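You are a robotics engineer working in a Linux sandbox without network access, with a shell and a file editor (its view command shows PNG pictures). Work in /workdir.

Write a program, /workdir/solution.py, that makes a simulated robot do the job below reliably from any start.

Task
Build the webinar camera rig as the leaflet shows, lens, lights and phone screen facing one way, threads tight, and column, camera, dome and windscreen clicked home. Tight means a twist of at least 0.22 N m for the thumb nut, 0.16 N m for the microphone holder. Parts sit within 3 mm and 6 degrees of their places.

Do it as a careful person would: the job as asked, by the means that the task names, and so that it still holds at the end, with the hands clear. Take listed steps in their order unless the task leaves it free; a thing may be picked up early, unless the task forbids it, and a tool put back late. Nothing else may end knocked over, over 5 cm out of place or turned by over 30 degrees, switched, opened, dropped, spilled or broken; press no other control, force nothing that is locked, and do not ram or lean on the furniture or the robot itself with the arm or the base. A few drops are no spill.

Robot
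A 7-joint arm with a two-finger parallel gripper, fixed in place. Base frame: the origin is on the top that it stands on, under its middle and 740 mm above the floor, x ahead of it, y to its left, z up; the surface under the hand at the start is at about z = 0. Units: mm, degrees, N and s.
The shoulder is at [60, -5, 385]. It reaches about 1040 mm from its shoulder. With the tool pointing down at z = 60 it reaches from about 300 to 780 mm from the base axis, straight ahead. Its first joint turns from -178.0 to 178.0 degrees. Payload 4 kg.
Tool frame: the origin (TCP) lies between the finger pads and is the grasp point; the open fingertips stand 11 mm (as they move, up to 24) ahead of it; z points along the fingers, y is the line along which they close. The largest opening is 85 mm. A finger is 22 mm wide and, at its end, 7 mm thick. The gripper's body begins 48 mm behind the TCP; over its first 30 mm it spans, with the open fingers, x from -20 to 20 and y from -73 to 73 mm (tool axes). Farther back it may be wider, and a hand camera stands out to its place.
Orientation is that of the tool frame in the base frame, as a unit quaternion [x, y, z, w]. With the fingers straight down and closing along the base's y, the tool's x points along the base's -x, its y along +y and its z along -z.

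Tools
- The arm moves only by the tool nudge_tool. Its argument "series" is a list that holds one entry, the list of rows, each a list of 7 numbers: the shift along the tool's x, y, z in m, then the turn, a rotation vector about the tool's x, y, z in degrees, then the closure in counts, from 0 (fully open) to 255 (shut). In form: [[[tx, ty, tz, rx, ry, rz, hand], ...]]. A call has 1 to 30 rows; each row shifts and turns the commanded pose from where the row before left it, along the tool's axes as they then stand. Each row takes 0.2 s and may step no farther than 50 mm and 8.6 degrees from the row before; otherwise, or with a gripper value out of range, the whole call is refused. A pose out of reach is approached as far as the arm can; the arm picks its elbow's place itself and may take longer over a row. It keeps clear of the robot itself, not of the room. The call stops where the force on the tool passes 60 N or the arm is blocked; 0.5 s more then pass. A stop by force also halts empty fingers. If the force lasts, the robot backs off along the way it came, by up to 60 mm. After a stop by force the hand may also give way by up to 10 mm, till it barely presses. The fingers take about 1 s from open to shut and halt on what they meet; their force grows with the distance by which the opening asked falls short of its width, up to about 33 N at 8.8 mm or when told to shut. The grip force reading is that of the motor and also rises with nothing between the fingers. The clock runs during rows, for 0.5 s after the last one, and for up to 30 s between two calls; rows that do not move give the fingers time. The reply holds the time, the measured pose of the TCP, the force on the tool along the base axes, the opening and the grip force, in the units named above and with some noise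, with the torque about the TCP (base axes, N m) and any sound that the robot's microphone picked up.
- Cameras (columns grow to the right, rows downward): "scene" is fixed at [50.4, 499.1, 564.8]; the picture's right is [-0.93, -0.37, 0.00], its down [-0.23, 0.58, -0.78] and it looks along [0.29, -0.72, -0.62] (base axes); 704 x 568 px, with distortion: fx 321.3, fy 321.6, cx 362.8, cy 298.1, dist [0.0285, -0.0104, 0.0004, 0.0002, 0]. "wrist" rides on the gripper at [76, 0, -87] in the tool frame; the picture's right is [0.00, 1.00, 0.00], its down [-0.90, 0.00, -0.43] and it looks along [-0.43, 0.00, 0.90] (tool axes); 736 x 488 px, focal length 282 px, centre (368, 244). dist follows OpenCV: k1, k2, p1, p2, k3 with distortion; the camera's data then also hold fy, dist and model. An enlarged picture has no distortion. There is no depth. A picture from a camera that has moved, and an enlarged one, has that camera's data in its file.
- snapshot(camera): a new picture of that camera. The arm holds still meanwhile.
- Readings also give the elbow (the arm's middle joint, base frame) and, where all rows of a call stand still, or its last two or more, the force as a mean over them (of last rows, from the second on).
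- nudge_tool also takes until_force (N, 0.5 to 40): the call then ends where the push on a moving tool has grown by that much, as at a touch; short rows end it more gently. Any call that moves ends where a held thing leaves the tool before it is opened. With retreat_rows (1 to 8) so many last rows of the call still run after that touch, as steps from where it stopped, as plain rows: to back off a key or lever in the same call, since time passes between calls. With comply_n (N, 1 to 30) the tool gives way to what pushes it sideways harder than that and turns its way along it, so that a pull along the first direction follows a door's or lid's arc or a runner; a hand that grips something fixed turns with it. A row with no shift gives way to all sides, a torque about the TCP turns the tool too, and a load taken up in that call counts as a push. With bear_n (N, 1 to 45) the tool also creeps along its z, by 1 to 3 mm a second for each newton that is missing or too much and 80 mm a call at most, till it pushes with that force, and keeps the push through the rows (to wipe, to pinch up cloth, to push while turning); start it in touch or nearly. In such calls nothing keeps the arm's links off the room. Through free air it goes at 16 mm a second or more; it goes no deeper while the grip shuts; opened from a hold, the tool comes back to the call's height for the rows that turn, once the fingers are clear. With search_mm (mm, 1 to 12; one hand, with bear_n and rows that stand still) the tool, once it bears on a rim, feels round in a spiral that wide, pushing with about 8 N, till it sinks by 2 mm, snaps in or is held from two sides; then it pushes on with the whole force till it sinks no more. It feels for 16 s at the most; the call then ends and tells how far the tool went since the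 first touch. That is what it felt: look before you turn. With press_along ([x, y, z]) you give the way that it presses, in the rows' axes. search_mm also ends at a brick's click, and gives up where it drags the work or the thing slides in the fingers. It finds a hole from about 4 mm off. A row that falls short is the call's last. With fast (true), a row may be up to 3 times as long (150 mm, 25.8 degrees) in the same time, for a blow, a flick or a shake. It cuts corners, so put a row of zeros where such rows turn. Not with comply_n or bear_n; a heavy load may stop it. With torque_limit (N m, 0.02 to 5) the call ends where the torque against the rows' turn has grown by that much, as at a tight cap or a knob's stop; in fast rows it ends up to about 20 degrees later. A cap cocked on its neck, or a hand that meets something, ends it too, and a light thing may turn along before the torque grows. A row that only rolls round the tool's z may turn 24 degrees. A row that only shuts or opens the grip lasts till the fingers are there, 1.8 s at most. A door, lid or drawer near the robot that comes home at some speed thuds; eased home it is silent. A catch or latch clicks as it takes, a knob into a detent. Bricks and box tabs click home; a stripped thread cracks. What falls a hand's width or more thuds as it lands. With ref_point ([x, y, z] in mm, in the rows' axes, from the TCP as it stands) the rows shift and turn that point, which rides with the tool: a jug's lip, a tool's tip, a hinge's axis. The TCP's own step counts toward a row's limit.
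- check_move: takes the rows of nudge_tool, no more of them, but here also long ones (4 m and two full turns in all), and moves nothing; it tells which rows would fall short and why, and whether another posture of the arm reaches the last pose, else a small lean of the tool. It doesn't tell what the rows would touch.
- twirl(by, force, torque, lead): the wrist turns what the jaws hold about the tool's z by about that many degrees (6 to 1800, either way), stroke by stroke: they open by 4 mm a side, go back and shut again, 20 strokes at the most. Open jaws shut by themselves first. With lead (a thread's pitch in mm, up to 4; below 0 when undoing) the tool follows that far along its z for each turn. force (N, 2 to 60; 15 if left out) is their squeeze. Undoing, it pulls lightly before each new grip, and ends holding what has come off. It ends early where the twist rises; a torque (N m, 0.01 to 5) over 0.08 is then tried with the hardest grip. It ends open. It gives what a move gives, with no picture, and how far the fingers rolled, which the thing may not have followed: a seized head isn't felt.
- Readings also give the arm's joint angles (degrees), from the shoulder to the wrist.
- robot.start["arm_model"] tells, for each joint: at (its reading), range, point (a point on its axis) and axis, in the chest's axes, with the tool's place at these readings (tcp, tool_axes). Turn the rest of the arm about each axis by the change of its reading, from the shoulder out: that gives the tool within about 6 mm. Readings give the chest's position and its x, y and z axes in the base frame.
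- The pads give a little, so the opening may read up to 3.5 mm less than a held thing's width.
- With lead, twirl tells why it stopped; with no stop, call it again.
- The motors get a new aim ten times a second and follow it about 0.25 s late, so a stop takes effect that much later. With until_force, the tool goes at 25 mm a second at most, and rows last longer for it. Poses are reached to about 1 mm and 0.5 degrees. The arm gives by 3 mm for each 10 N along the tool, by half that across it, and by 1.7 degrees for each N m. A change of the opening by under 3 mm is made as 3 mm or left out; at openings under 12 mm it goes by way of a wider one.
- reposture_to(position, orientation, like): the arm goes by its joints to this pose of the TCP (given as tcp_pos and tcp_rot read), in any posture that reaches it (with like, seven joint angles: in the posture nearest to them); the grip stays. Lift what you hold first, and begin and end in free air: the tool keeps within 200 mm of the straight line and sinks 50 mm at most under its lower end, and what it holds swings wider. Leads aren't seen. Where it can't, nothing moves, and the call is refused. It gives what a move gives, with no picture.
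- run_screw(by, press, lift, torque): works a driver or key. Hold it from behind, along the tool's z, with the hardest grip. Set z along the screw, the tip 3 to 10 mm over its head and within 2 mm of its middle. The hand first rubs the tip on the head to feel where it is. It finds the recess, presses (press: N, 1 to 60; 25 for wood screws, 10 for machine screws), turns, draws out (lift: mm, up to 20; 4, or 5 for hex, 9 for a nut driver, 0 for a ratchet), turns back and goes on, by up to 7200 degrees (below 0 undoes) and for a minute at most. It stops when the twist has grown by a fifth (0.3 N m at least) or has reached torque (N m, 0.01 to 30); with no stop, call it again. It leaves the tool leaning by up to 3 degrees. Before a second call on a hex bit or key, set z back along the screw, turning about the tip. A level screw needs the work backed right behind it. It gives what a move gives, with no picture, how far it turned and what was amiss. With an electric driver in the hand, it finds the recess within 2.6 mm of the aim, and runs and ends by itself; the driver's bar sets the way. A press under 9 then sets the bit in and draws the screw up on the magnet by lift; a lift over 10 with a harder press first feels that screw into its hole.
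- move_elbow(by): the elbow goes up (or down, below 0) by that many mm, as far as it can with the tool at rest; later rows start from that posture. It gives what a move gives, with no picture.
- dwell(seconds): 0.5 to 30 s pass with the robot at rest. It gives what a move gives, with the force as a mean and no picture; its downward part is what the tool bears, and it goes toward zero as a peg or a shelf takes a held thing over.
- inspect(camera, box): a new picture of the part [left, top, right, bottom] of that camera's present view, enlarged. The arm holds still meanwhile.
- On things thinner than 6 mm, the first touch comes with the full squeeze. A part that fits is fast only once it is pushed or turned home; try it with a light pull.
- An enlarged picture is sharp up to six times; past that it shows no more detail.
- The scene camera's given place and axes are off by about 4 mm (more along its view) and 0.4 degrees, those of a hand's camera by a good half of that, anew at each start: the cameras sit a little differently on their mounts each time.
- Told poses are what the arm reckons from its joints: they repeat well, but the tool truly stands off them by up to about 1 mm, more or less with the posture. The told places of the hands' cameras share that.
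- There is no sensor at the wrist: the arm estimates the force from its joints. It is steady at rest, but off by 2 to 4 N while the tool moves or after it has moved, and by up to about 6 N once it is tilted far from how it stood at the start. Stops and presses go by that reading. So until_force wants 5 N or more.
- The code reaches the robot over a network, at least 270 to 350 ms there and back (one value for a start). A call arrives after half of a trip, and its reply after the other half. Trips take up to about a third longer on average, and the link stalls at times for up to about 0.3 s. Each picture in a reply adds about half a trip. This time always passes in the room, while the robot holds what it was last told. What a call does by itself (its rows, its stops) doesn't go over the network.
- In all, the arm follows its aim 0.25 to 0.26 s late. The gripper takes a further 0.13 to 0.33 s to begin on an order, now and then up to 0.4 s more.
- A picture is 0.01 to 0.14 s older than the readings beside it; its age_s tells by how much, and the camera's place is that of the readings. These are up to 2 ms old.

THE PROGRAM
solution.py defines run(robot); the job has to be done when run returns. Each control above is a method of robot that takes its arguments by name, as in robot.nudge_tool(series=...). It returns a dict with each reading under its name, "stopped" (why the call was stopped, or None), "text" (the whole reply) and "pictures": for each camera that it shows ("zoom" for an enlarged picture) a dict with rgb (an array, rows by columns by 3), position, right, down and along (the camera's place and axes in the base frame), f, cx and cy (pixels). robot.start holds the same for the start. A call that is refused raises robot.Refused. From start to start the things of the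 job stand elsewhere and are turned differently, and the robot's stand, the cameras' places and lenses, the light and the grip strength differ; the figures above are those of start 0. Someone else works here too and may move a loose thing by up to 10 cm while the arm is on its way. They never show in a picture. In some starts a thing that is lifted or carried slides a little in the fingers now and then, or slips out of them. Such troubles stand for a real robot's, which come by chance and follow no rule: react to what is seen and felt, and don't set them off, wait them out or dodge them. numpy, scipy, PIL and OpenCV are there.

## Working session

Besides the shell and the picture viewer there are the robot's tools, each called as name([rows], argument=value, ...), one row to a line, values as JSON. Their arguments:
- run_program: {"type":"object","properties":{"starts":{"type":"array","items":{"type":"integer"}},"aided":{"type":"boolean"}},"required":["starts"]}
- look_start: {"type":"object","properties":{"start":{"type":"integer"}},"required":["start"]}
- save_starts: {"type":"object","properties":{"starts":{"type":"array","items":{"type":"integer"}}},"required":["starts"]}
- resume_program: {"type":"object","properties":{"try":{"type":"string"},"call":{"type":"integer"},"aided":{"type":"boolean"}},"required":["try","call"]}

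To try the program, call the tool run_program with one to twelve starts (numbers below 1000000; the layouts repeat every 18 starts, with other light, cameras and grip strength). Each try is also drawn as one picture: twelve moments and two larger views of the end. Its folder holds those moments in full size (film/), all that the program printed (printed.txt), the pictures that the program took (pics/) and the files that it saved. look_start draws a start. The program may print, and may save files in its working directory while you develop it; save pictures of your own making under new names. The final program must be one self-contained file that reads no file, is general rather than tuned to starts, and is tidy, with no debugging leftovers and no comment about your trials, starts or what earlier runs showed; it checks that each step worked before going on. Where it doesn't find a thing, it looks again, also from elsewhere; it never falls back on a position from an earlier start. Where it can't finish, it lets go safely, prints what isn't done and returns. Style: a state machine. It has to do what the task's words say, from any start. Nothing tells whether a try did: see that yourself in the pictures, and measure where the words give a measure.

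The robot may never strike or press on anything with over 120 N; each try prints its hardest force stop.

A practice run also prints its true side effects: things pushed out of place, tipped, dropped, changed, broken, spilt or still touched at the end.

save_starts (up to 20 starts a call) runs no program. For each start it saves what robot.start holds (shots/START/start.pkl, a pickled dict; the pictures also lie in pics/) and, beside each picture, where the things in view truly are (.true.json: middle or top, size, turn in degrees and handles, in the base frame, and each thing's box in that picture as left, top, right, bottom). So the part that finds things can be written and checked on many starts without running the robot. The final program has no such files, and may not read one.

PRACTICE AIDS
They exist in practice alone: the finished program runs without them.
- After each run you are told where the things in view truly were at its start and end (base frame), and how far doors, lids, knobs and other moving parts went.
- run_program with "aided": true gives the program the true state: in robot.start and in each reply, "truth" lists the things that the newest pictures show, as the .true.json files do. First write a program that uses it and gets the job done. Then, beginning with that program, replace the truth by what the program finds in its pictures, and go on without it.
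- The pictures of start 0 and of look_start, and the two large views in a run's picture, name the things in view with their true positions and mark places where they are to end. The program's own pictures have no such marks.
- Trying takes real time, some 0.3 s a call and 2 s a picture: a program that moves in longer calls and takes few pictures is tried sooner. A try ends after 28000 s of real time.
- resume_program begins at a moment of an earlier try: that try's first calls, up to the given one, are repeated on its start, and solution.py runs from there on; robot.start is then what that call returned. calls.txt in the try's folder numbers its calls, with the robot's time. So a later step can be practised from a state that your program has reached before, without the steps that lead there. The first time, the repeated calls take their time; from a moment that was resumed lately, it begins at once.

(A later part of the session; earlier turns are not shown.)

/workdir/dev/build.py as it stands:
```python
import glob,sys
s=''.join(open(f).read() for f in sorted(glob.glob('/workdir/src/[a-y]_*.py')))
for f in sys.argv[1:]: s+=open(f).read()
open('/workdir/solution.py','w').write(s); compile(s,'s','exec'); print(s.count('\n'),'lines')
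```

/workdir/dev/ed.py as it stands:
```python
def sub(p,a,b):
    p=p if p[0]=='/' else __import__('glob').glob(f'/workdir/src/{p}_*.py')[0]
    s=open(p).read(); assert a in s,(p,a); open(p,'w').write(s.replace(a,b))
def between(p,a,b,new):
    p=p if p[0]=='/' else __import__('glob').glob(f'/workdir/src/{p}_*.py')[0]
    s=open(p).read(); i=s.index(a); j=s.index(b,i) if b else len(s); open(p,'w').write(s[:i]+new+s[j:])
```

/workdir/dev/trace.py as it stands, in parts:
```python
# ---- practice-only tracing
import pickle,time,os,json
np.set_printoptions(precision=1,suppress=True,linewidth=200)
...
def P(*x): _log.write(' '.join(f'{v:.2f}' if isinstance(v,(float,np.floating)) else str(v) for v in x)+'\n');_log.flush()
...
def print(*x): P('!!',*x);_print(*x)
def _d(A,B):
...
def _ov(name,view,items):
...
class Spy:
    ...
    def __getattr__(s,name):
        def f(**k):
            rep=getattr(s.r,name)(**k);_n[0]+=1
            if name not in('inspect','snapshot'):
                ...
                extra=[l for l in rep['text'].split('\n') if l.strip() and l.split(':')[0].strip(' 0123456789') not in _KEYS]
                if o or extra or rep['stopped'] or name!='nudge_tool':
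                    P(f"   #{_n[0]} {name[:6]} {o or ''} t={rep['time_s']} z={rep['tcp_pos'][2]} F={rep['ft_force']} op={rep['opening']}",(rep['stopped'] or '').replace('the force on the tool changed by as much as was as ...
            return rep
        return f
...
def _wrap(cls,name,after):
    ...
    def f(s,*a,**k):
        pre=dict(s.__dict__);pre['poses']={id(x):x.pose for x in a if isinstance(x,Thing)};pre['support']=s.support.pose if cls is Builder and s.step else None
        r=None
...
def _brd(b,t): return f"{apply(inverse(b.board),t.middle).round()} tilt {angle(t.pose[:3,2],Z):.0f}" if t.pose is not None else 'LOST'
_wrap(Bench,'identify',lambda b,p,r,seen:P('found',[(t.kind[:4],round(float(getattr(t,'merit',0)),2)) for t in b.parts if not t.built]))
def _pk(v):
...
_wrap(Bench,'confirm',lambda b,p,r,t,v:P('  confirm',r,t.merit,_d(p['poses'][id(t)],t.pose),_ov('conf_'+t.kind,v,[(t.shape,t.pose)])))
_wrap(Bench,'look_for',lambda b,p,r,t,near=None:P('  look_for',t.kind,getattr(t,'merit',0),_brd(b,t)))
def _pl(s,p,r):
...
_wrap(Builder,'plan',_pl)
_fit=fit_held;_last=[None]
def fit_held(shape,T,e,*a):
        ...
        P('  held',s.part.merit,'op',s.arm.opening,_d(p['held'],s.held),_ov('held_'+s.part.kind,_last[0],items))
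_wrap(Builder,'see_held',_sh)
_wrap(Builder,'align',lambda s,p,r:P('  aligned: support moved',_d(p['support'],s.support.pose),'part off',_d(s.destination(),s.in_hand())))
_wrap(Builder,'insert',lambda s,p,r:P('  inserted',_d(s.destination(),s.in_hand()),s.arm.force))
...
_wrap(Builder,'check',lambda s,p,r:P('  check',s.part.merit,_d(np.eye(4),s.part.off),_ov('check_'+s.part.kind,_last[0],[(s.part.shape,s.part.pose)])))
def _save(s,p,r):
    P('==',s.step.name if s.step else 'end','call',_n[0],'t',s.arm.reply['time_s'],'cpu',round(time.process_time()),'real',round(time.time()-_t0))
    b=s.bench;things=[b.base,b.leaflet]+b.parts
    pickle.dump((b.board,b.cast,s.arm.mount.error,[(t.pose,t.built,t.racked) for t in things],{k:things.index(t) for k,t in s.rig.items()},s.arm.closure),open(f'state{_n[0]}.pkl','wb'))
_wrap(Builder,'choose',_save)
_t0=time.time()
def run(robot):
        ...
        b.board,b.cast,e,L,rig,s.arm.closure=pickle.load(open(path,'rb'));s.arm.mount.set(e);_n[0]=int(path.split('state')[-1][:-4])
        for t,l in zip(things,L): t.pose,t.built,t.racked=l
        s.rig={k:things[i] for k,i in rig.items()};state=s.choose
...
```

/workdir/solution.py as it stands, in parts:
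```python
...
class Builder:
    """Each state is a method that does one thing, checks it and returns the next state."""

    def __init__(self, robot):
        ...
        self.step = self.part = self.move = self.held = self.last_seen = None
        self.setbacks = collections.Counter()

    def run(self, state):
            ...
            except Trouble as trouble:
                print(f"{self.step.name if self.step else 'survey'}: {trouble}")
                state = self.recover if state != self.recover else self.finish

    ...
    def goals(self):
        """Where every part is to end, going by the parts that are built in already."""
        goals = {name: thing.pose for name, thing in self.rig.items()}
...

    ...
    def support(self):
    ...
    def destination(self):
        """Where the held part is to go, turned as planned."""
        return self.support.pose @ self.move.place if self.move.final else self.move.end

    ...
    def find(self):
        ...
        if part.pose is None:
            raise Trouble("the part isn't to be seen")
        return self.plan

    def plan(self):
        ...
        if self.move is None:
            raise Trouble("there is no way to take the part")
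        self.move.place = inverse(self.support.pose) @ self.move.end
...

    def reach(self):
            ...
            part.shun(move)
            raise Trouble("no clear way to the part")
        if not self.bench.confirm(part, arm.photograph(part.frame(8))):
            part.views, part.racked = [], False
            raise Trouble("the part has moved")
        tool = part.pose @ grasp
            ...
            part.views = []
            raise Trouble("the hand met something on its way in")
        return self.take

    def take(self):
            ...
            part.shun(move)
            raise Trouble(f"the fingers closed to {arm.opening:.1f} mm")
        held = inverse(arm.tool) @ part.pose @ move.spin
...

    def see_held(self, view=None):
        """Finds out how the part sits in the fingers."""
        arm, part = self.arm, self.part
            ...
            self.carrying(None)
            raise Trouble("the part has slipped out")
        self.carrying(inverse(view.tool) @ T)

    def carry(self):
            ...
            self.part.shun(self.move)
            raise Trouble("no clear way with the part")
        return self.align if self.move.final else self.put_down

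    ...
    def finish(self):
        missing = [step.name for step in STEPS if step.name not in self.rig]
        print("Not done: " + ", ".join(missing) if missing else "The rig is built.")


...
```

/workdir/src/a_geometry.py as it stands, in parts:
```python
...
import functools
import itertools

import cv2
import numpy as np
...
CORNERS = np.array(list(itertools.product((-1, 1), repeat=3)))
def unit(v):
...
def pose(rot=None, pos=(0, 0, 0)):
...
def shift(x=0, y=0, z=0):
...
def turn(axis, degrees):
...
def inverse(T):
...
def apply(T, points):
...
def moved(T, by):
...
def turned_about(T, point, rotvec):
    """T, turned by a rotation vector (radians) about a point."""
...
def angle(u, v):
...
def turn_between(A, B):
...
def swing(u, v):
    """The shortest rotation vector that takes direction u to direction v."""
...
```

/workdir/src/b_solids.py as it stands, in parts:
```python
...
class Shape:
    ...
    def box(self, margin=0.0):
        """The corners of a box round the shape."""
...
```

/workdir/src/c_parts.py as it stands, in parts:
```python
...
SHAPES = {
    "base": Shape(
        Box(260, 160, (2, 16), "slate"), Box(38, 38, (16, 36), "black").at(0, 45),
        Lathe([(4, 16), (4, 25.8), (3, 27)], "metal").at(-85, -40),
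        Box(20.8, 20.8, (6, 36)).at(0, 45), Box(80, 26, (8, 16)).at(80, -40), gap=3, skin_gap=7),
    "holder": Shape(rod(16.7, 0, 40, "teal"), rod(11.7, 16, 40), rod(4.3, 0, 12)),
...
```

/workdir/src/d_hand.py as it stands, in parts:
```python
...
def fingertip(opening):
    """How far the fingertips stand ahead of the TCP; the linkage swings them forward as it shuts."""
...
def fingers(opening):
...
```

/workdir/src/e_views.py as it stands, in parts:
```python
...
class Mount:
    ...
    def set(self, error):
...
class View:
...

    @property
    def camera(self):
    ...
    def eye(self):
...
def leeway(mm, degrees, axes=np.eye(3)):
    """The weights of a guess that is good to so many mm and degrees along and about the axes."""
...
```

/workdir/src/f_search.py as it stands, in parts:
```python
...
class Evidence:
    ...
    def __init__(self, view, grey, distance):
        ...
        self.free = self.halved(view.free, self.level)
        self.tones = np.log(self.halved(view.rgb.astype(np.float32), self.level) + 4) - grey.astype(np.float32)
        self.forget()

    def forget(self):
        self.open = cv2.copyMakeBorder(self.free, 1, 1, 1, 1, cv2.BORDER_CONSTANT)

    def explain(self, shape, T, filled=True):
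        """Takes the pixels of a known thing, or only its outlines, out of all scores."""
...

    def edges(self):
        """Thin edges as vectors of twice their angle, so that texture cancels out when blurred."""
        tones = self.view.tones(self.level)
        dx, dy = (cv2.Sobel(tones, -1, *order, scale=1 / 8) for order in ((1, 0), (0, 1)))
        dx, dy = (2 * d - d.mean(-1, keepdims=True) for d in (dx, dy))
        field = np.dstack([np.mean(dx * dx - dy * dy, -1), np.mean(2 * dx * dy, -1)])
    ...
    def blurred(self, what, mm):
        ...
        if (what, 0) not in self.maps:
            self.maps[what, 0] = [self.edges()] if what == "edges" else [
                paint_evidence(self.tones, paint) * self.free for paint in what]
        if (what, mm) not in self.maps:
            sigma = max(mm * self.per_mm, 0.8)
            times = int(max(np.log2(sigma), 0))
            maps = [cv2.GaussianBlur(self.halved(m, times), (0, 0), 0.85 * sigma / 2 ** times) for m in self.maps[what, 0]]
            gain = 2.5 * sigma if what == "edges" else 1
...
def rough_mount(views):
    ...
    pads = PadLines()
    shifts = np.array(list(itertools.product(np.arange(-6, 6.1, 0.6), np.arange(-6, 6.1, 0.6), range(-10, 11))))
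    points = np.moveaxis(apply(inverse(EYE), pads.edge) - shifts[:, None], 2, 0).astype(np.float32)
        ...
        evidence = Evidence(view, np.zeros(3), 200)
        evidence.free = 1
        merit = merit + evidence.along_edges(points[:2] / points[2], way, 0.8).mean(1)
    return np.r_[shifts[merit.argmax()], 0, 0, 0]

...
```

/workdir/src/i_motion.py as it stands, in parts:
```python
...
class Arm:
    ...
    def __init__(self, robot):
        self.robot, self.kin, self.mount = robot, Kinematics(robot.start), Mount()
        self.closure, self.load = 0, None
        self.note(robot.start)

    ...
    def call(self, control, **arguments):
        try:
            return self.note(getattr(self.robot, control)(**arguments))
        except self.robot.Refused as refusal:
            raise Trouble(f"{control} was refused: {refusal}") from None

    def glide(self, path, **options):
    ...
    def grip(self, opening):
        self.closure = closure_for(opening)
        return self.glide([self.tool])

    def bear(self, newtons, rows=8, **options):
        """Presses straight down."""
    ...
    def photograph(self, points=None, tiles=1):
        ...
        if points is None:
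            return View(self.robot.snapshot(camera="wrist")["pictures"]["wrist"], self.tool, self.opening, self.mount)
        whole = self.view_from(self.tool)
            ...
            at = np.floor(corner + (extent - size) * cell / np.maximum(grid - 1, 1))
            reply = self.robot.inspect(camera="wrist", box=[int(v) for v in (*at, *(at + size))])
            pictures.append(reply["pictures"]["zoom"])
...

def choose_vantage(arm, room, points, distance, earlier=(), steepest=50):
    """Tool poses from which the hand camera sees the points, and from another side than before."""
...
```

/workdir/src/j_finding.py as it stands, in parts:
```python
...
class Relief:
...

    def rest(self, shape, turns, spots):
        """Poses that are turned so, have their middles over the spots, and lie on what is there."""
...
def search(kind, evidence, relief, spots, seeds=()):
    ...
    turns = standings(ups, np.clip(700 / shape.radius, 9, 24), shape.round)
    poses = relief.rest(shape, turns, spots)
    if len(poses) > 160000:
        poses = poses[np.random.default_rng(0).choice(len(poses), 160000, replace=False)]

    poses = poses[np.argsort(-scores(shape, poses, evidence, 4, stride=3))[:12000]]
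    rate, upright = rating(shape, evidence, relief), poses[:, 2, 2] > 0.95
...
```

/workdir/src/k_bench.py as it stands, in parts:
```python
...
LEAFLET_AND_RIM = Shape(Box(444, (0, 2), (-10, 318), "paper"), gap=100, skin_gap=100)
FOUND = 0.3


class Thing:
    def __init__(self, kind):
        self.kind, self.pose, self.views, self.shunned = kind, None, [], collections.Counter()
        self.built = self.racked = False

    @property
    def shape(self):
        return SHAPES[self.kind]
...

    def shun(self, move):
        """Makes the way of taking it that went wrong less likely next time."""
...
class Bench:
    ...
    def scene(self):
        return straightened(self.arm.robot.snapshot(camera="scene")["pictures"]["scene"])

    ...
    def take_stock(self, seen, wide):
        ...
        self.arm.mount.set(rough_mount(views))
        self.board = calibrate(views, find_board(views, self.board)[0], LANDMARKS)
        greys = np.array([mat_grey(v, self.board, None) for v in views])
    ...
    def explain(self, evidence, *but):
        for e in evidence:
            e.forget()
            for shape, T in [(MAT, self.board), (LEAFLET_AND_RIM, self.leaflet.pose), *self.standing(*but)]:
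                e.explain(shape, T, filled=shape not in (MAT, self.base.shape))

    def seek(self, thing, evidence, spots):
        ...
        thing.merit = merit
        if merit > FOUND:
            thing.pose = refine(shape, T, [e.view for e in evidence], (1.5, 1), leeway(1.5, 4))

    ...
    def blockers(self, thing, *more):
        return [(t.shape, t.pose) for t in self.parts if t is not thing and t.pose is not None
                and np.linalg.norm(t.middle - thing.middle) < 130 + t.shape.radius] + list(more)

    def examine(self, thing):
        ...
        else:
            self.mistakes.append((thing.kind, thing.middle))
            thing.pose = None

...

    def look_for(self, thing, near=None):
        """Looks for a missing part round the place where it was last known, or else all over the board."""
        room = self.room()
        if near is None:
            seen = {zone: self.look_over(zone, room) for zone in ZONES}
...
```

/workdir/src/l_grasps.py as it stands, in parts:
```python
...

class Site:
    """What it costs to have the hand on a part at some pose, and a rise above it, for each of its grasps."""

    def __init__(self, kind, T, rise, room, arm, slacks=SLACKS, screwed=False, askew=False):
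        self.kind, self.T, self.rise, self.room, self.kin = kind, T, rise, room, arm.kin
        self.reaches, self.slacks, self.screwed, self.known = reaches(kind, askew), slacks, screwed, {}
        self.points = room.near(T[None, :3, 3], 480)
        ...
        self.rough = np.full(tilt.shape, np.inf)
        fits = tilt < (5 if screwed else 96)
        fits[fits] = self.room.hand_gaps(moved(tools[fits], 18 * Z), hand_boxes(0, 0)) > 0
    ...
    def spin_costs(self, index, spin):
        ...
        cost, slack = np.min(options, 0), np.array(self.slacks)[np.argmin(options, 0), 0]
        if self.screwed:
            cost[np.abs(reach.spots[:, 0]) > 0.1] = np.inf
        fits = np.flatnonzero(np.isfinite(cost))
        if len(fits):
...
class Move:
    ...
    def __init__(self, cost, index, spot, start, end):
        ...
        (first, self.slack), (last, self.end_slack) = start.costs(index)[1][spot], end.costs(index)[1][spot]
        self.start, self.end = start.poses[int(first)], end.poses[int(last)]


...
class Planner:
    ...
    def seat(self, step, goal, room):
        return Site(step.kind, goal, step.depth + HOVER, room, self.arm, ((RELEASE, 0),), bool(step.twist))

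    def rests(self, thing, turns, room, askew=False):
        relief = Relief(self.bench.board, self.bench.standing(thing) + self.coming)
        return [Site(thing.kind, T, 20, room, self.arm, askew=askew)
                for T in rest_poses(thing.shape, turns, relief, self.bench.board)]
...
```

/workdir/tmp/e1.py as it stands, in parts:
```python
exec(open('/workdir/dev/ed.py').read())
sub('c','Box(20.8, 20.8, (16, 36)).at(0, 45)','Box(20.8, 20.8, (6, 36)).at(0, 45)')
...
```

```bash
cd /workdir; cat > src/m_steps.py <<'EOF'
# ------------------------------------------------------ the leaflet's steps

class Step:
    """A part goes on another at a place in that one's frame, the last `depth` mm of its way down in contact."""

    def __init__(self, name, kind, on, place, depth, click=False, twist=None):
        self.name, self.kind, self.on, self.place, self.depth = name, kind, on, shift(*place), depth
        self.click, self.twist = click, twist


STEPS = [
    Step("microphone holder", "holder", "base", (-85, -40, 16), 11, twist=0.16),
    Step("column", "column", "base", (0, 45, 6), 30, click=True),
    Step("crossbar", "crossbar", "column", (0, 0, 124), 31),
    Step("washer", "washer", "column", (0, 0, 134), 21),
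    Step("thumb nut", "nut", "column", (0, 0, 139), 16, twist=0.22),
    Step("camera", "camera", "crossbar", (0, -58, 1), 9, click=True),
    Step("dome", "dome", "camera", (0, 0, 47), 8, click=True),
    Step("left light", "light", "crossbar", (-115, 0, 1), 17),
    Step("right light", "light", "crossbar", (115, 0, 1), 17),
    Step("left diffuser", "diffuser", "left light", (0, -5, 23), 50),
    Step("right diffuser", "diffuser", "right light", (0, -5, 23), 50),
    Step("cradle", "cradle", "base", (80, -40, 8), 8),
    Step("microphone", "microphone", "microphone holder", (0, 0, 16), 24),
    Step("phone", "phone", "cradle", (0, 0, 6), 28),
    Step("windscreen", "windscreen", "microphone", (0, 0, 62), 26, click=True),
]
THREAD_PITCH, THREAD_RISE = 1.25, 4.0  # a threaded part that is only set on stands so much too high
CLICK_PUSH, PLAIN_PUSH = 32, 9


EOF
cat > src/n_builder.py <<'EOF'
# ------------------------------------------------------------ state machine

class Builder:
    """Each state is a method that does one thing, checks it and returns the next state."""

    PATIENCE = {"setbacks": 10, "moves": 9, "searches": 3, "screwings": 4, "presses": 3}

    def __init__(self, robot):
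        self.arm = Arm(robot)
        self.bench = Bench(self.arm)
        self.rig = {"base": self.bench.base}
        self.step = self.part = self.move = self.held = None
        self.tries = collections.Counter()

    def run(self, state):
        while state:
            try:
                state = state()
            except Trouble as trouble:
                print(f"{self.step.name if self.step else 'survey'}: {trouble}")
                state = self.recover if state != self.finish else None

    def may_try(self, what):
        self.tries[self.step, what] += 1
        return self.tries[self.step, what] <= self.PATIENCE[what]

    # ---- what is where

    def goals(self):
        """Where every part is to end, going by the parts that are built in already."""
        goals = {name: thing.pose for name, thing in self.rig.items()}
        for step in STEPS:
            goals.setdefault(step.name, goals[step.on] @ step.place)
        return goals

    def seat(self):
        return self.rig[self.step.on].pose @ self.step.place

    def destination(self):
        """Where the held part is to go, turned as planned."""
        return self.seat() @ self.move.end_spin if self.move.final else self.move.end

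    def in_hand(self):
        return self.arm.tool @ self.held

    def height(self):
        """How far the held part is over its destination."""
        return (self.in_hand() - self.destination())[2, 3]

    def carrying(self, held):
        self.held, self.arm.load = held, None if held is None else (self.part.shape, held)

    def check_grip(self):
        self.part.last_seen = apply(self.in_hand(), self.part.shape.middle)
        if self.arm.opening < 0.5 * self.move.width - 1 or self.arm.dropped:
            self.carrying(None)
            raise Trouble("the part has slipped out")

    def see_held(self, view=None):
        """Finds out how the part sits in the fingers."""
        arm, shape = self.arm, self.part.shape
        self.check_grip()
        view = view or arm.photograph(apply(self.in_hand(), shape.box(10)))
        evidence = self.bench.evidence([view], self.part.last_seen)[0]
        self.carrying(inverse(view.tool) @ fit_held(shape, self.in_hand(), evidence, self.move.askew))

    # ---- states: choosing and fetching

    def survey(self):
        self.bench.survey()
        return self.choose

    def choose(self):
        self.step = next((step for step in STEPS if step.name not in self.rig), None)
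        if self.step is None:
            return self.finish
        loose = [t for t in self.bench.parts if t.kind == self.step.kind and t not in self.rig.values()]
        self.part = min(loose, key=lambda t: np.inf if t.pose is None else np.linalg.norm(t.middle - self.seat()[:3, 3]))
        return self.find

    def find(self):
        part, bench = self.part, self.bench
        if part.pose is None:
            bench.look_for(part)
        if part.pose is not None and not part.views and not part.racked:
            bench.examine(part)
        if part.pose is None:
            raise Trouble("the part isn't to be seen")
        return self.plan

    def plan(self):
        if not self.may_try("moves"):
            return self.finish
        goals = self.goals()
        planner = Planner(self.arm, self.bench, [(SHAPES[s.kind], goals[s.name]) for s in STEPS[:STEPS.index(self.step)]])
        self.move = planner.onward(self.part, self.step, self.seat()) or planner.haul(self.part)
        if self.move is None:
            self.part.doubt()
            raise Trouble("there is no way to take the part")
        return self.reach

    def reach(self):
        arm, part, move = self.arm, self.part, self.move
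        grasp = move.start_spin @ move.grasp
        tool = part.pose @ grasp
        arm.grip(move.width + 2 * move.slack)
        if not arm.travel(tool @ shift(z=-STAND_OFF), self.bench.room(), [tool, moved(tool, LIFT * Z)]):
            part.shun(move)
            raise Trouble("no clear way to the part")
        if not self.bench.confirm(part, arm.photograph(part.frame(8))):
            part.doubt()
            raise Trouble("the part has moved")
        tool = part.pose @ grasp
        arm.enter(tool)
        if np.linalg.norm(arm.tool[:3, 3] - tool[:3, 3]) > 2.5:
            part.shun(move)
            part.doubt()
            raise Trouble("the hand met something on its way in")
        return self.take

    def take(self):
        arm, part, move = self.arm, self.part, self.move
        arm.grip(0)
        part.doubt()
        if not (0.5 if move.askew else 0.7) * move.width - 2 < arm.opening < move.width + 4:
            part.shun(move)
            raise Trouble(f"the fingers closed to {arm.opening:.1f} mm")
        move.start = part.pose @ move.start_spin
        held = inverse(arm.tool) @ move.start
        self.carrying(held if move.askew else squeezed(held, move.grasp))
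        part.pose, part.clicked, part.tight = None, False, False
        over_seat = np.linalg.norm((move.start - self.seat())[:2, 3]) < 10
        arm.straight(moved(arm.tool, max(LIFT, over_seat * (self.step.depth + HOVER)) * Z), mm=10)
        self.see_held()
        return self.carry

    def carry(self):
        arm, move = self.arm, self.move
        tool = self.destination() @ inverse(self.held)
        if not arm.travel(moved(tool, (move.rise + 6) * Z), self.bench.room(), [tool]):
            raise Trouble("no clear way with the part")
        return self.align if move.final else self.put_down

    def put_down(self):
        arm = self.arm
        self.see_held()
        tool = self.move.end @ inverse(self.held)
        arm.settle(moved(tool, self.move.rise * Z), 0.5, 1)
        arm.straight(moved(tool, -3 * Z), mm=2, until_force=5)
        self.check_grip()
        arm.ease_off()
        return self.let_go

    # ---- states: building in

    def align(self):
        arm, step = self.arm, self.step
        for _ in range(3):
            site = apply(self.seat(), CORNERS * (28, 28, 8) + Z * min(step.depth, 20))
            view = arm.photograph(np.vstack([site, apply(self.in_hand(), self.part.shape.box(4))]), tiles=2)
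            self.see_held(view)
            self.bench.track(self.rig.values(), view, site.mean(0), (self.part.shape, self.in_hand()))
            target = moved(self.destination(), (step.depth + 3) * Z)
            near = np.linalg.norm((target - self.in_hand())[:2, 3]) < 1 and turn_between(target, self.in_hand()) < 1.5
            arm.settle(target @ inverse(self.held))
            if near:
                break
        return self.insert

    def insert(self):
        arm, step = self.arm, self.step
        rest = THREAD_RISE if step.twist else 0
        arm.sounds.clear()
        arm.straight(moved(self.destination() @ inverse(self.held), -3 * Z), mm=2.5, until_force=7)
        self.check_grip()
        if "snap" not in arm.sounds and (step.click or self.height() > rest + 2.5):
            arm.bear(CLICK_PUSH if step.click else PLAIN_PUSH, search_mm=4)
            self.check_grip()
        self.part.clicked = "snap" in arm.sounds
        if self.part.clicked or self.height() < max(rest + 4, step.depth - 5):
            arm.ease_off()
            return self.let_go
        arm.straight(moved(arm.tool, (step.depth + HOVER - self.height()) * Z), mm=5)
        if not self.may_try("searches"):
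            raise Trouble("the part doesn't go in")
        return self.align

    def let_go(self):
        arm, part = self.arm, self.part
        part.pose = self.in_hand()
        self.carrying(None)
        arm.grip(self.move.width + 2 * self.move.end_slack)
        arm.leave()
        return self.check if self.move.final else self.find

    def check(self):
        """Looks how the part sits, and at what is still to be done to it."""
        part, step = self.part, self.step
        seat = nearest_spin(part.kind, self.seat(), part.pose)
        if not self.bench.look_at_seat(part, seat, step.depth):
            raise Trouble("the part isn't on its seat")
        aside, height, lean = misfit(part.shape, seat, part.pose)
        if aside > 2.5 or lean > 5 or height > 8:
            raise Trouble(f"the part sits {aside:.1f} mm aside, {height:.1f} mm high and {lean:.1f} degrees askew")
        if step.twist and (not part.tight or height > 2) and self.may_try("screwings"):
            return self.screw
        if step.click and (not part.clicked or height > 2.5) and self.may_try("presses"):
            return self.press
        if height > 2.5:
            raise Trouble(f"the part sits {height:.1f} mm high")
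        self.bench.settle(part, seat)
        part.pose = part.pose @ inverse(seat) @ self.seat()
        self.rig[step.name] = part
        return self.choose

    def from_above(self, point, opening):
        """Brings the fingers, pointing down, over a point."""
        arm, room = self.arm, self.bench.room()
        arm.grip(opening)
        for tool in downward_tools(arm, room, point):
            if arm.travel(tool @ shift(z=-STAND_OFF), room, [tool]):
                return tool
        raise Trouble("no clear way from above")

    def screw(self):
        arm, part, pinch = self.arm, self.part, HANDLING[self.part.kind][2][0]
        reach_down = min(pinch.size[2] - 1.5, 24)
        point = apply(part.pose, part.shape.middle * Z) * (1, 1, 0) + Z * (
            part.pose[2, 3] + part.shape.high[2] - reach_down + fingertip(pinch.width))
        tool = self.from_above(point, pinch.width + 10)
        arm.enter(tool)
        arm.settle(tool)
        for _ in range(4):
            stop = arm.twirl(1.4 * self.step.twist)
            if stop:
                break
        part.tight = "twist" in stop
        arm.grip(pinch.width + 10)
        arm.leave()
        return self.check

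    def press(self):
        arm, part = self.arm, self.part
        tool = self.from_above(apply(part.pose, part.shape.high * Z) + fingertip(0) * Z, 0)
        arm.sounds.clear()
        arm.enter(moved(tool, -3 * Z))
        arm.bear(CLICK_PUSH + 4 * self.tries[self.step, "presses"], rows=20)
        part.clicked = "snap" in arm.sounds or self.tries[self.step, "presses"] > 1
        arm.leave()
        return self.check

    # ---- states: when something goes wrong, and the end

    def recover(self):
        arm, move = self.arm, self.move
        if not self.may_try("setbacks"):
            return self.finish
        if self.step is None:
            return self.survey
        if self.held is None:
            if arm.entered:
                arm.grip(max(arm.opening, move.width) + 2 * move.slack)
                arm.leave()
            return self.find
        arm.glide([arm.tool] * 3)
        self.check_grip()
        if move.end is move.start:
            return self.finish
        self.part.shun(move)
        move.end, move.end_slack, move.final, move.rise = move.start, move.slack, False, LIFT - 6
        return self.carry

    def finish(self):
        missing = [step.name for step in STEPS if step.name not in self.rig]
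        print("Not done: " + ", ".join(missing) if missing else "The rig is built.")
        if self.held is not None:
            self.arm.straight(moved(self.arm.tool, -self.arm.tool[2, 3] * Z), mm=5, until_force=5)
            self.arm.grip(self.move.width + 2 * self.move.slack)
            self.arm.leave()


def run(robot):
    builder = Builder(robot)
    builder.run(builder.survey)
EOF
cat > src/ka_held.py <<'EOF'
EOF
rm src/ka_held.py
cat > tmp/e2.py <<'EOF'
exec(open('/workdir/dev/ed.py').read())
# arm
sub('i','''        self.closure, self.load = 0, None
''','''        self.closure, self.load, self.sounds = 0, None, set()
        self.entered = self.dropped = False
''')
sub('i','''            return self.note(getattr(self.robot, control)(**arguments))
        except self.robot.Refused as refusal:
            raise Trouble(f"{control} was refused: {refusal}") from None
''','''            reply = getattr(self.robot, control)(**arguments)
        except self.robot.Refused as refusal:
            raise Trouble(f"{control} was refused: {refusal}") from None
        self.sounds.update(re.findall(r"\\w+", " ".join(re.findall(r"heard: (.*)", reply["text"]))))
        return self.note(reply) if "tcp_pos" in reply else reply
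''')
sub('a','import itertools\n','import itertools\nimport re\n')
sub('i','View(self.robot.snapshot(camera="wrist")','View(self.call("snapshot", camera="wrist")')
sub('i','self.robot.inspect(camera="wrist", box','self.call("inspect", camera="wrist", box')
sub('k','self.arm.robot.snapshot(camera="scene")','self.arm.call("snapshot", camera="scene")')
sub('i','''    def bear(self''','''    def enter(self, tool):
        """Goes the last stretch to a pose among things, feeling its way at the end."""
        self.entered = True
        self.straight(tool @ shift(z=-22))
        self.straight(tool, until_force=9)

    def leave(self):
        self.straight(self.tool @ shift(z=-STAND_OFF), mm=15)
        self.entered = False

    def twirl(self, torque):
        """Screws down what is between the fingers; gives the reason why that stopped, if any."""
        stop = self.call("twirl", by=1800, force=20, torque=torque, lead=THREAD_PITCH)["stopped"]
        self.closure = closure_for(self.opening)
        return stop or ""

    def bear(self''')
sub('i','''        self.closure = closure_for(opening)
        return''','''        self.closure, self.dropped = closure_for(opening), False
        return''')
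sub('i','''def choose_vantage(''','''def downward_tools(arm, room, point):
    """Tool poses that point straight down at a point, the handiest first."""
    tools = pose(None, point) @ turn(Z, np.arange(0, 360, 15)) @ turn(Y, 180)
    postures, costs = arm.kin.postures(tools)
    costs = np.min(costs + np.abs(postures - arm.q).max(2) / 150, 1)
    boxes = hand_boxes(round(arm.opening), round(arm.opening), sweep=STAND_OFF)
    gaps = np.array([room.hand_gap(moved(tool, 4 * Z), boxes, 8) for tool in tools])
    costs += 6 * np.square(1 - gaps / 8)
    return tools[np.argsort(costs)[:min(np.isfinite(costs).sum(), 6)]]


def choose_vantage(''')
# bench
between('k','class Thing:','    @property','''class Thing:
    def __init__(self, kind):
        self.kind, self.pose, self.views, self.shunned = kind, None, [], collections.Counter()
        self.last_seen = None
        self.racked = self.clicked = self.tight = False

''')
sub('k','''    def shun(self''','''    def doubt(self):
        """Has it looked at afresh before it is taken."""
        self.views, self.racked = [], False

    def shun(self''')
sub('k','''            self.mistakes.append((thing.kind, thing.middle))
            thing.pose = None''','''            self.mistakes.append((thing.kind, thing.middle))
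            thing.pose, thing.last_seen = None, thing.middle''')
sub('k','''    def look_for(self, thing, near=None):''','''    def look_for(self, thing):''')
sub('k','''        room = self.room()
        if near is None:''','''        room, near, thing.last_seen = self.room(), thing.last_seen, None
        if near is None:''')
sub('k','''    def look_for(self, thing):''','''    def track(self, things, view, point, *blockers):
        """Shifts things that hang together to where a view shows them round a point."""
        group = Group([(t.shape, t.pose) for t in things], point, 60)
        change = refine(group, np.eye(4), [view], (2.5, 1.5, 1, 0.7), leeway([1, 1, 0.4], [0.15, 0.15, 0.3]), blockers=blockers)
        for thing in things:
            thing.pose = change @ thing.pose

    def look_at_seat(self, thing, seat, depth):
        """Fits a part that should be on its seat, or stuck on the way there; tells whether it is to be seen there."""
        views = [self.arm.photograph(thing.frame(12), tiles=2)]
        starts = [seat, thing.pose] + [moved(seat, h * Z) for h in np.arange(4, depth + 3, 4)]
        for _ in range(2):
            views.append(self.go_and_look(self.room(), thing.frame(14), 170 + thing.shape.radius, views, tiles=2))
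            T, merit = best_fit(thing.shape, starts, views, leeway([1.5, 1.5, 3], 3), self.blockers(thing), np.zeros(3), 0.02)
            thing.merit = merit
            if merit > SEEN:
                thing.pose, thing.views = T, views
                return True
        return False

    def settle(self, thing, seat):
        """Fits a seated part once more, now that its height is known."""
        thing.pose = refine(thing.shape, thing.pose, thing.views, (1, 0.7), leeway([0.7, 0.7, 0.15], [0.5, 0.5, 2]), seat,
                            self.blockers(thing), np.zeros(3))

    def look_for(self, thing):''')
sub('k','FOUND = 0.3\n','FOUND, SEEN = 0.3, 0.5  # the least score of a search, and the least agreement of a fit\n')
sub('k','''< 130 + t.shape.radius] + list(more)''','''< 130 + t.shape.radius] + list(more)''')
sub('k','for t in self.parts if t is not thing and t.pose is not None\n','for t in (self.base, *self.parts) if t is not thing and t.pose is not None\n')
# grasps
sub('l','''        self.start, self.end = start.poses[int(first)], end.poses[int(last)]
''','''        self.start_spin, self.end_spin = spins(start.kind)[[int(first), int(last)]]
        self.start, self.end, self.rise = start.poses[int(first)], end.poses[int(last)], end.rise
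''')
sub('l','''return Site(step.kind, goal, step.depth + HOVER, room, self.arm, ((RELEASE, 0),), bool(step.twist))''',
'''return Site(step.kind, moved(goal, (THREAD_RISE if step.twist else 1) * Z), step.depth + HOVER, room, self.arm, ((RELEASE, 0),))''')
sub('l','screwed=False, askew=False','askew=False')
sub('l','self.reaches, self.slacks, self.screwed, self.known = reaches(kind, askew), slacks, screwed, {}','self.reaches, self.slacks, self.known = reaches(kind, askew), slacks, {}')
sub('l','(5 if screwed else 96)','96')
sub('l','''        if self.screwed:
            cost[np.abs(reach.spots[:, 0]) > 0.1] = np.inf
''','')
sub('l','Site(thing.kind, T, 20, room','Site(thing.kind, T, 12, room')
sub('l','''class Site:''','''def nearest_spin(kind, T, like):
    """The pose, turned in a way that leaves the part the same, that is most like another."""
    poses = T @ spins(kind)
    return poses[turn_between(poses, like).argmin()]


def misfit(shape, seat, T):
    """How far a pose is beside a seat and over it, and how far it is turned."""
    offset = (inverse(seat) @ T)[:3, 3]
    return np.linalg.norm(offset[:2]), offset[2], angle(seat[:3, 2], T[:3, 2]) if shape.round else turn_between(seat, T)


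def squeezed(held, grasp):
    """The pose in the hand after the pads have turned and pushed the part square to them."""
    centre = apply(held, grasp[:3, 3])
    held = turned_about(held, centre, swing(held[:3, :3] @ grasp[:3, 1], Y))
    return moved(held, -centre[1] * Y)


def fit_held(shape, T, evidence, askew):
    """The pose of a held part, which may have slid or swung between the pads."""
    view, axes = evidence.view, evidence.view.tool[:3, :3]
    pads, closing = apply(view.tool, 10 * Z), axes[:, 1]
    pivot, prior = apply(inverse(T), pads), leeway([1, 0.4, 1], [1.5, 3, 1.5], axes)
    starts = [T] + [moved(T, mm * unit(closing * closing[2] - Z)) for mm in (3, 6, 10, -3)]
    starts += [turned_about(T, pads, np.radians(degrees) * closing) for degrees in (6, -6, 14, -14)]
    fit, merit = best_fit(shape, starts, [view], prior, pivot=pivot)
    if merit < SEEN + 0.1 or askew:
        freedom = np.diag([1.0] * 6 if askew else [1, 0.1, 1, 0.1, 1, 0.1]) @ np.kron(np.eye(2), axes.T)
        starts = np.array([turned_about(T, pads, np.radians(degrees) * closing) for degrees in range(-75, 76, 15)])
        starts = evolve(shape, starts, lambda tried, blur: scores(shape, tried, [evidence], blur), COARSE_TO_FINE, freedom)[0]
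        fit = best_fit(shape, [fit, *starts], [view], prior, pivot=pivot, lead=0.12)[0]
    if shape.round:
        fit = pose(turned_about(T, T[:3, 3], swing(T[:3, 2], fit[:3, 2]))[:3, :3], fit[:3, 3])
    return fit


class Site:''')
# trace
T='/workdir/dev/trace.py'
sub(T,"pre['support']=s.support.pose if cls is Builder and s.step else None","pre['support']=s.seat() if cls is Builder and s.step else None")
sub(T,' for t in b.parts if not t.built]',' for t in b.parts]')
sub(T,'lambda b,p,r,t,near=None:','lambda b,p,r,t:')
between(T,'_fit=fit_held',"_wrap(Builder,'see_held'",'''_fit=fit_held;_last=[None,0]
def fit_held(shape,T,e,*a):
    r=_fit(shape,T,e,*a);_last[:]=e.view,agreement(shape,r,[e.view]);return r
def _sh(s,p,r,view=None):
    if s.held is not None:
        items=[(s.part.shape,_last[0].tool@s.held)]+([(t.shape,t.pose) for t in s.rig.values()] if view else [])
        c=s.part.shape.middle;A,B=p['held']@shift(*c),s.held@shift(*c)
        P('  held',_last[1],'op',s.arm.opening,_d(A,B) if np.linalg.norm((A-B)[:3,3])>.7 or turn_between(A,B)>1.2 else '',_ov('held_'+s.part.kind,_last[0],items))
''')
between(T,"_wrap(Builder,'align'","def _save",'''_wrap(Builder,'align',lambda s,p,r:P('  aligned: seat moved',(s.seat()-p['support'])[:3,3],'off',_d(s.destination(),s.in_hand())))
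_wrap(Builder,'insert',lambda s,p,r:P('  inserted',_d(s.destination(),s.in_hand()),s.arm.sounds or ''))
def _las(b,p,r,t,seat,depth):
    P('  seat',r,t.merit,_d(seat,t.pose),[_ov('seat_'+t.kind,v,[(t.shape,t.pose)]+b.blockers(t)) for v in (t.views if r else _pics[-3:])])
_wrap(Bench,'look_at_seat',_las)
_photo=Arm.photograph;_pics=[]
def _ph(s,*a,**k):
    _pics[:]=_pics[-3:]+[_photo(s,*a,**k)];return _pics[-1]
Arm.photograph=_ph
''')
sub(T,"(t.pose,t.built,t.racked) for t in things]","(t.pose,t.clicked,t.racked) for t in things]")
sub(T,"t.pose,t.built,t.racked=l","t.pose,t.clicked,t.racked=l")
between(T,"                if o or extra","            return rep",'''                if extra or rep['stopped'] or 'bear_n' in o or name=='twirl':
                    st=(rep['stopped'] or '').replace('the force on the tool changed by as much as was asked; the commanded pose now lies on the row\\'s line, as far along as the tool got','TOUCH').replace('; the commanded pose is now the measured one','').replace('it sank and bears again, or is held from two sides','SANK').replace('stopped in ','')
                    P(f"   #{_n[0]} {name[:6]}{list(o.values()) if name!='twirl' else ''} t={rep['time_s']:.0f} z={rep['tcp_pos'][2]} F={rep['ft_force']}",st,' | '.join(extra).replace('the tool went since the first touch','went')[:250])
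''')
EOF
python3 tmp/e2.py && python3 dev/build.py dev/trace.py && grep -n "built\|\.support" src/*.py dev/trace.py; cat tmp/fake.py | head -60
```

```text
2419 lines
src/c_parts.py:2:# Each part's frame: origin under its middle as built in, z up, the front towards -y.
src/n_builder.py:30:        """Where every part is to end, going by the parts that are built in already."""
src/n_builder.py:275:        print("Not done: " + ", ".join(missing) if missing else "The rig is built.")
# dry run of motion planning with a kinematic stand-in
exec(open('/workdir/dev/lib.py').read())
class Fake:
    class Refused(Exception):pass
    def __init__(s,n):
        s.start=pickle.load(open(f'/workdir/shots/{n}/start.pkl','rb'));s.start['truth']=json.load(open(f'/workdir/shots/{n}/pics/000_scene.true.json'))['things']
        s.K=Kinematics(s.start);s.q=np.array(s.start['joint angles']);s.t=0;s.o=85;s.rep=0
    def rep_(s):
        T=s.K.forward(s.q)[0];return {'tcp_pos':T[:3,3],'tcp_rot':Rotation.from_matrix(T[:3,:3]).as_quat(),'joint angles':s.q.round(),'opening':s.o,'ft_force':[0,0,0],'stopped':None,'time_s':round(s.t,1),'text':''}
    def nudge_tool(s,series,**k):
        T=s.K.forward(s.q)[0];P=[]
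        for r in series[0]:
            assert np.linalg.norm(r[:3])<=.05 and np.linalg.norm(r[3:6])<=8.6
            T=T@pose(Rotation.from_rotvec(r[3:6],degrees=True).as_matrix(),np.array(r[:3])*1000);P.append(T)
        s.q=s.K.follow(s.q,P)[-1];s.t+=.2*len(P)+.8;s.o=85*(1-r[6]/255);return s.rep_()
    def reposture_to(s,position,orientation,like):
        s.t+=np.abs(s.q-like).max()/20+.8;s.q=np.array(like);s.rep+=1;return s.rep_()
    def inspect(s,camera,box):
        p=dict(s.start['pictures']['wrist']);z=736/(box[2]-box[0]);e=s.K.forward(s.q)[0]@EYE;p.update(f=282*z,cx=(368-box[0])*z,cy=(244-box[1])*z,position=e[:3,3],right=e[:3,0],down=e[:3,1],along=e[:3,2]);s.t+=.5
        return {'pictures':{'zoom':p}}
    def snapshot(s,camera):
        s.t+=.5;return {'pictures':{camera:s.start['pictures'][camera]}}
```

```bash
cd /workdir; cat > tmp/e3.py <<'EOF'
exec(open('/workdir/dev/ed.py').read())
T='/workdir/dev/trace.py'
sub(T,"            rep=getattr(s.r,name)(**k)","            if time.time()-_t0>_LIMIT: raise TimeoutError\n            rep=getattr(s.r,name)(**k)")
sub(T,"_t0=time.time()","_t0=time.time();_LIMIT=2400")
EOF
python3 tmp/e3.py; python3 dev/build.py dev/trace.py; python3 -m pyflakes solution.py 2>/dev/null | head
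```

```text
2420 lines
```

run_program(starts=[2,14,0,7])

```text
start 2: the simulator could not run this start; take another

start 14: the simulator could not run this start; take another

start 0: the simulator could not run this start; take another

start 7: the simulator could not run this start; take another
```

```bash
cd /workdir; ls -la runs | tail -8; for d in runs/013*; do echo $d; ls $d | head; cat $d/printed.txt 2>/dev/null | tail -5; tail -5 $d/o.txt 2>/dev/null; done; df -h /workdir /tmp | cat; du -sh runs; free -m; OMP_NUM_THREADS=1 timeout 100 python3 -c "
import time;t=time.time();import os;os.chdir('/tmp');exec(open('/workdir/solution.py').read());print('import ok',time.time()-t)"
```

```text
drwxr-xr-x  4 agent agent  4096 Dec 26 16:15 010_start15
drwxr-xr-x  4 agent agent  4096 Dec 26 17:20 011_start14
drwxr-xr-x  4 agent agent  4096 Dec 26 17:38 012_start14
drwxr-xr-x  4 agent agent 12288 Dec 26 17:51 012_start2
drwxr-xr-x  4 agent agent  4096 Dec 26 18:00 013_start0
drwxr-xr-x  4 agent agent  4096 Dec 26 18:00 013_start14
drwxr-xr-x  4 agent agent  4096 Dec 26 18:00 013_start2
drwxr-xr-x  4 agent agent  4096 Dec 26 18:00 013_start7
runs/013_start0
o.txt
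pics
printed.txt
solution.py
runs/013_start14
o.txt
pics
printed.txt
solution.py
runs/013_start2
o.txt
pics
printed.txt
solution.py
runs/013_start7
o.txt
pics
printed.txt
solution.py
Filesystem      Size  Used Avail Use% Mounted on
/dev/vda        252G  2.7G   79G   4% /
/dev/vda        252G  2.7G   79G   4% /
928M	runs
               total        used        free      shared  buff/cache   available
Mem:            3984         290        3773          13          89        3694
Swap:              0           0           0
import ok 0.6341023445129395
```

```bash
cd /workdir; ls -la --time-style=full-iso runs/013_start0 runs/013_start0/pics runs/013_start7/pics | head -40; ps aux | sort -k3 -n -r | head -5; uptime
```

```text
runs/013_start0:
total 140
drwxr-xr-x  4 agent agent   4096 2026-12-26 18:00:32.089939654 +0000 .
drwxr-xr-x 36 agent agent   4096 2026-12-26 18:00:32.289939664 +0000 ..
drwxr-xr-x  2 agent agent   4096 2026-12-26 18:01:35.143776113 +0000 .link
-rw-r--r--  1 agent agent      0 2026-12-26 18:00:32.085939654 +0000 o.txt
drwxr-xr-x  2 agent agent   4096 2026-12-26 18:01:35.143282322 +0000 pics
-rw-r--r--  1 agent agent      0 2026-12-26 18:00:31.493939626 +0000 printed.txt
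-rw-r--r--  1 agent agent 123158 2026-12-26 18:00:30.944775819 +0000 solution.py

runs/013_start0/pics:
total 11472
drwxr-xr-x 2 agent agent   4096 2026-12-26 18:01:35.143282322 +0000 .
drwxr-xr-x 4 agent agent   4096 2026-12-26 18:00:32.089939654 +0000 ..
-rw-r--r-- 1 agent agent    273 1970-01-01 00:00:00.000000000 +0000 000_scene.json
-rw-r--r-- 1 agent agent 608248 1970-01-01 00:00:00.000000000 +0000 000_scene.png
-rw-r--r-- 1 agent agent    194 1970-01-01 00:00:00.000000000 +0000 000_wrist.json
-rw-r--r-- 1 agent agent 584037 1970-01-01 00:00:00.000000000 +0000 000_wrist.png
-rw-r--r-- 1 agent agent    196 1970-01-01 00:00:00.000000000 +0000 003_zoom.json
-rw-r--r-- 1 agent agent 538695 1970-01-01 00:00:00.000000000 +0000 003_zoom.png
-rw-r--r-- 1 agent agent    197 1970-01-01 00:00:00.000000000 +0000 004_zoom.json
-rw-r--r-- 1 agent agent 535540 1970-01-01 00:00:00.000000000 +0000 004_zoom.png
-rw-r--r-- 1 agent agent    198 1970-01-01 00:00:00.000000000 +0000 006_zoom.json
-rw-r--r-- 1 agent agent 513275 1970-01-01 00:00:00.000000000 +0000 006_zoom.png
-rw-r--r-- 1 agent agent    196 1970-01-01 00:00:00.000000000 +0000 008_zoom.json
-rw-r--r-- 1 agent agent 558253 1970-01-01 00:00:00.000000000 +0000 008_zoom.png
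-rw-r--r-- 1 agent agent    199 1970-01-01 00:00:00.000000000 +0000 010_zoom.json
-rw-r--r-- 1 agent agent 507421 1970-01-01 00:00:00.000000000 +0000 010_zoom.png
-rw-r--r-- 1 agent agent    199 1970-01-01 00:00:00.000000000 +0000 011_zoom.json
-rw-r--r-- 1 agent agent 551953 1970-01-01 00:00:00.000000000 +0000 011_zoom.png
-rw-r--r-- 1 agent agent    273 1970-01-01 00:00:00.000000000 +0000 012_scene.json
-rw-r--r-- 1 agent agent 609642 1970-01-01 00:00:00.000000000 +0000 012_scene.png
-rw-r--r-- 1 agent agent    197 1970-01-01 00:00:00.000000000 +0000 014_zoom.json
-rw-r--r-- 1 agent agent 511806 1970-01-01 00:00:00.000000000 +0000 014_zoom.png
-rw-r--r-- 1 agent agent    193 1970-01-01 00:00:00.000000000 +0000 015_zoom.json
-rw-r--r-- 1 agent agent 542626 1970-01-01 00:00:00.000000000 +0000 015_zoom.png
-rw-r--r-- 1 agent agent    199 1970-01-01 00:00:00.000000000 +0000 018_zoom.json
-rw-r--r-- 1 agent agent 534155 1970-01-01 00:00:00.000000000 +0000 018_zoom.png
-rw-r--r-- 1 agent agent    200 1970-01-01 00:00:00.000000000 +0000 019_zoom.json
-rw-r--r-- 1 agent agent 534853 1970-01-01 00:00:00.000000000 +0000 019_zoom.png
root        51  4.2  0.0      0     0 ?        S    15:13   7:58 [kswapd0]
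root         1  0.3  0.3  65464 13408 ?        S<Ll 15:13   0:39 /process_api --firecracker-init --addr 0.0.0.0:2024 --max-ws-buffer-size 32768 --block-local-connections --log-vsock-port 5002 --control-vsock-port 5001 --listen-vsock-port 2024 --tcp-readiness-only --auth-required
root       353  0.1  0.0      0     0 ?        I<   15:13   0:22 [kworker/1:1H-kblockd]
root      4031  0.0  0.0      0     0 ?        I    18:21   0:00 [kdamond.0]
 18:21:33 up  3:08,  0 users,  load average: 11.70, 13.09, 9.07
```

```bash
cd /workdir; cat > tmp/e4.py <<'EOF'
exec(open('/workdir/dev/ed.py').read())
sub('f','''    def forget(self):
        self.open =''','''    def forget(self):
        """Drops what was made for the last search."""
        self.maps = {key: value for key, value in self.maps.items() if key == ("edges", 0)}
        self.open =''')
sub('f','''        if (what, mm) not in self.maps:
''','''        if (what, mm) not in self.maps:
            self.maps = {key: value for key, value in self.maps.items() if key[0] != what or key[1] == 0}
''')
sub('k','find_board(views, self.board)[0]','find_board(views[::2], self.board)[0]')
EOF
python3 tmp/e4.py; OMP_NUM_THREADS=1 timeout 500 python3 tmp/mem.py | head -18
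```

```text
import 86 peak 90 cpu 0.4
board 147 peak 209 cpu 2.1
loaded 148 peak 209 cpu 2.2
rough_mount  270 peak 343 cpu 2.9
calibrate  271 peak 491 cpu 5.6
find_leaflet  343 peak 491 cpu 6.1
search holder 647 peak 647 cpu 9.0
search nut 647 peak 647 cpu 9.8
search windscreen 647 peak 647 cpu 10.8
search dome 647 peak 647 cpu 11.6
search cradle 647 peak 647 cpu 15.4
search camera 647 peak 767 cpu 20.4
search light 707 peak 885 cpu 25.8
search light 699 peak 885 cpu 31.2
search column 699 peak 885 cpu 36.4
search microphone 704 peak 885 cpu 41.2
stock 704 peak 885 cpu 41.2
[('cros', 1.41), ('phon', 0.7), ('diff', 0.61), ('diff', 0.44), ('wash', 1.47), ('hold', 1.05), ('nut', 1.07), ('wind', 1.14), ('dome', 1.06), ('crad', 1.28), ('came', 0.71), ('ligh', 0.94), ('ligh', 0.65), ('colu', 0.91), ('micr', 0.73)]
```

```bash
cd /workdir; cat > tmp/e5.py <<'EOF'
exec(open('/workdir/dev/ed.py').read())
between('j','    def rest(self','    def misfit','''    def rest(self, shape, turns, spots, most):
        """Up to so many poses that are turned so, have their middles over the spots, and lie on what is there."""
        turns = moved(turns, -apply(turns, shape.middle[None])[:, 0] * (1, 1, 0))
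        points = apply(turns, shape.edge[::len(shape.edge) // 40 + 1])
        random, found = np.random.default_rng(0), []
        for spot in spots * (1, 1, 0):
            pick = random.permutation(len(turns))[:most // len(spots) + 1]
            heights = np.max(self.under(points[pick] + spot, self.low) - points[pick, :, 2], 1)
            found.append(moved(turns[pick], spot + heights[:, None] * Z))
        return np.concatenate(found)

''')
sub('j','''    poses = relief.rest(shape, turns, spots)
    if len(poses) > 160000:
        poses = poses[np.random.default_rng(0).choice(len(poses), 160000, replace=False)]

''','''    poses = relief.rest(shape, turns, spots, 160000)
''')
sub('f','''        tones = self.view.tones(self.level)
        dx, dy''','''        tones = self.view.tones(self.level)
        self.view.cache.clear()
        dx, dy''')
sub('f','''        self.tones = np.log(self.halved(view.rgb.astype(np.float32), self.level) + 4) - grey.astype(np.float32)
''','''        self.grey = grey.astype(np.float32)
''')
sub('f','''            self.maps[what, 0] = [self.edges()] if what == "edges" else [
                paint_evidence(self.tones, paint) * self.free for paint in what]
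''','''            self.maps[what, 0] = [m.astype(np.float16) for m in ([self.edges()] if what == "edges" else self.paints(what))]
''')
sub('f','''maps = [cv2.GaussianBlur(self.halved(m, times), (0, 0), 0.85 * sigma / 2 ** times) for m in self.maps[what, 0]]''',
'''maps = [self.halved(m.astype(np.float32), times) for m in self.maps[what, 0]]
            maps = [cv2.GaussianBlur(m, (0, 0), 0.85 * sigma / 2 ** times) for m in maps]''')
sub('f','''    def edges(self):''','''    def paints(self, names):
        tones = np.log(self.halved(self.view.rgb.astype(np.float32), self.level) + 4) - self.grey
        return [paint_evidence(tones, paint) * self.free for paint in names]

    def edges(self):''')
sub('k','''        if merit > FOUND:
            thing.pose = refine(shape, T, [e.view for e in evidence], (1.5, 1), leeway(1.5, 4))''','''        for e in evidence:
            e.forget()
        if merit > FOUND:
            thing.pose = refine(shape, T, [e.view for e in evidence], (1.5, 1), leeway(1.5, 4))''')
sub('f','''    shifts = np.array(list(itertools.product(np.arange(-6, 6.1, 0.6), np.arange(-6, 6.1, 0.6), range(-10, 11))))''','''    shifts = np.array(list(itertools.product(np.arange(-6, 6.1, 0.6), np.arange(-6, 6.1, 0.6), range(-10, 11))))''')
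sub('f','''        evidence.free = 1
        merit = merit + evidence.along_edges(points[:2] / points[2], way, 0.8).mean(1)''','''        evidence.free = 1
        merit = merit + evidence.along_edges(points[:2] / points[2], way, 0.8).mean(1)
        del evidence''')
sub('f','''
        del evidence''','')
EOF
python3 tmp/e5.py; OMP_NUM_THREADS=1 timeout 500 python3 tmp/mem.py | head -17
```

```text
import 86 peak 90 cpu 0.5
board 141 peak 169 cpu 2.3
loaded 142 peak 169 cpu 2.4
rough_mount  151 peak 231 cpu 3.0
calibrate  230 peak 316 cpu 6.2
find_leaflet  291 peak 316 cpu 6.8
search holder 354 peak 412 cpu 10.3
search nut 383 peak 412 cpu 11.5
search windscreen 383 peak 412 cpu 12.9
search dome 383 peak 412 cpu 13.8
search cradle 383 peak 412 cpu 17.4
search camera 402 peak 412 cpu 21.6
search light 433 peak 433 cpu 26.3
search light 436 peak 436 cpu 30.9
search column 382 peak 436 cpu 35.0
search microphone 402 peak 436 cpu 39.2
stock 347 peak 436 cpu 39.3
```

```bash
cd /workdir; cat > tmp/e6.py <<'EOF'
exec(open('/workdir/dev/ed.py').read())
sub('k','''                            self.blockers(thing), np.zeros(3))
''','''                            self.blockers(thing), np.zeros(3))
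        thing.doubt()
''')
T='/workdir/dev/trace.py'
sub(T,"'real',round(time.time()-_t0))","'real',round(time.time()-_t0),'MB',resource.getrusage(0).ru_maxrss//1024)")
sub(T,"import pickle,time,os,json","import pickle,time,os,json,resource")
EOF
python3 tmp/e6.py; python3 dev/build.py dev/trace.py; rm -rf runs/013_*
```

```text
2430 lines
```

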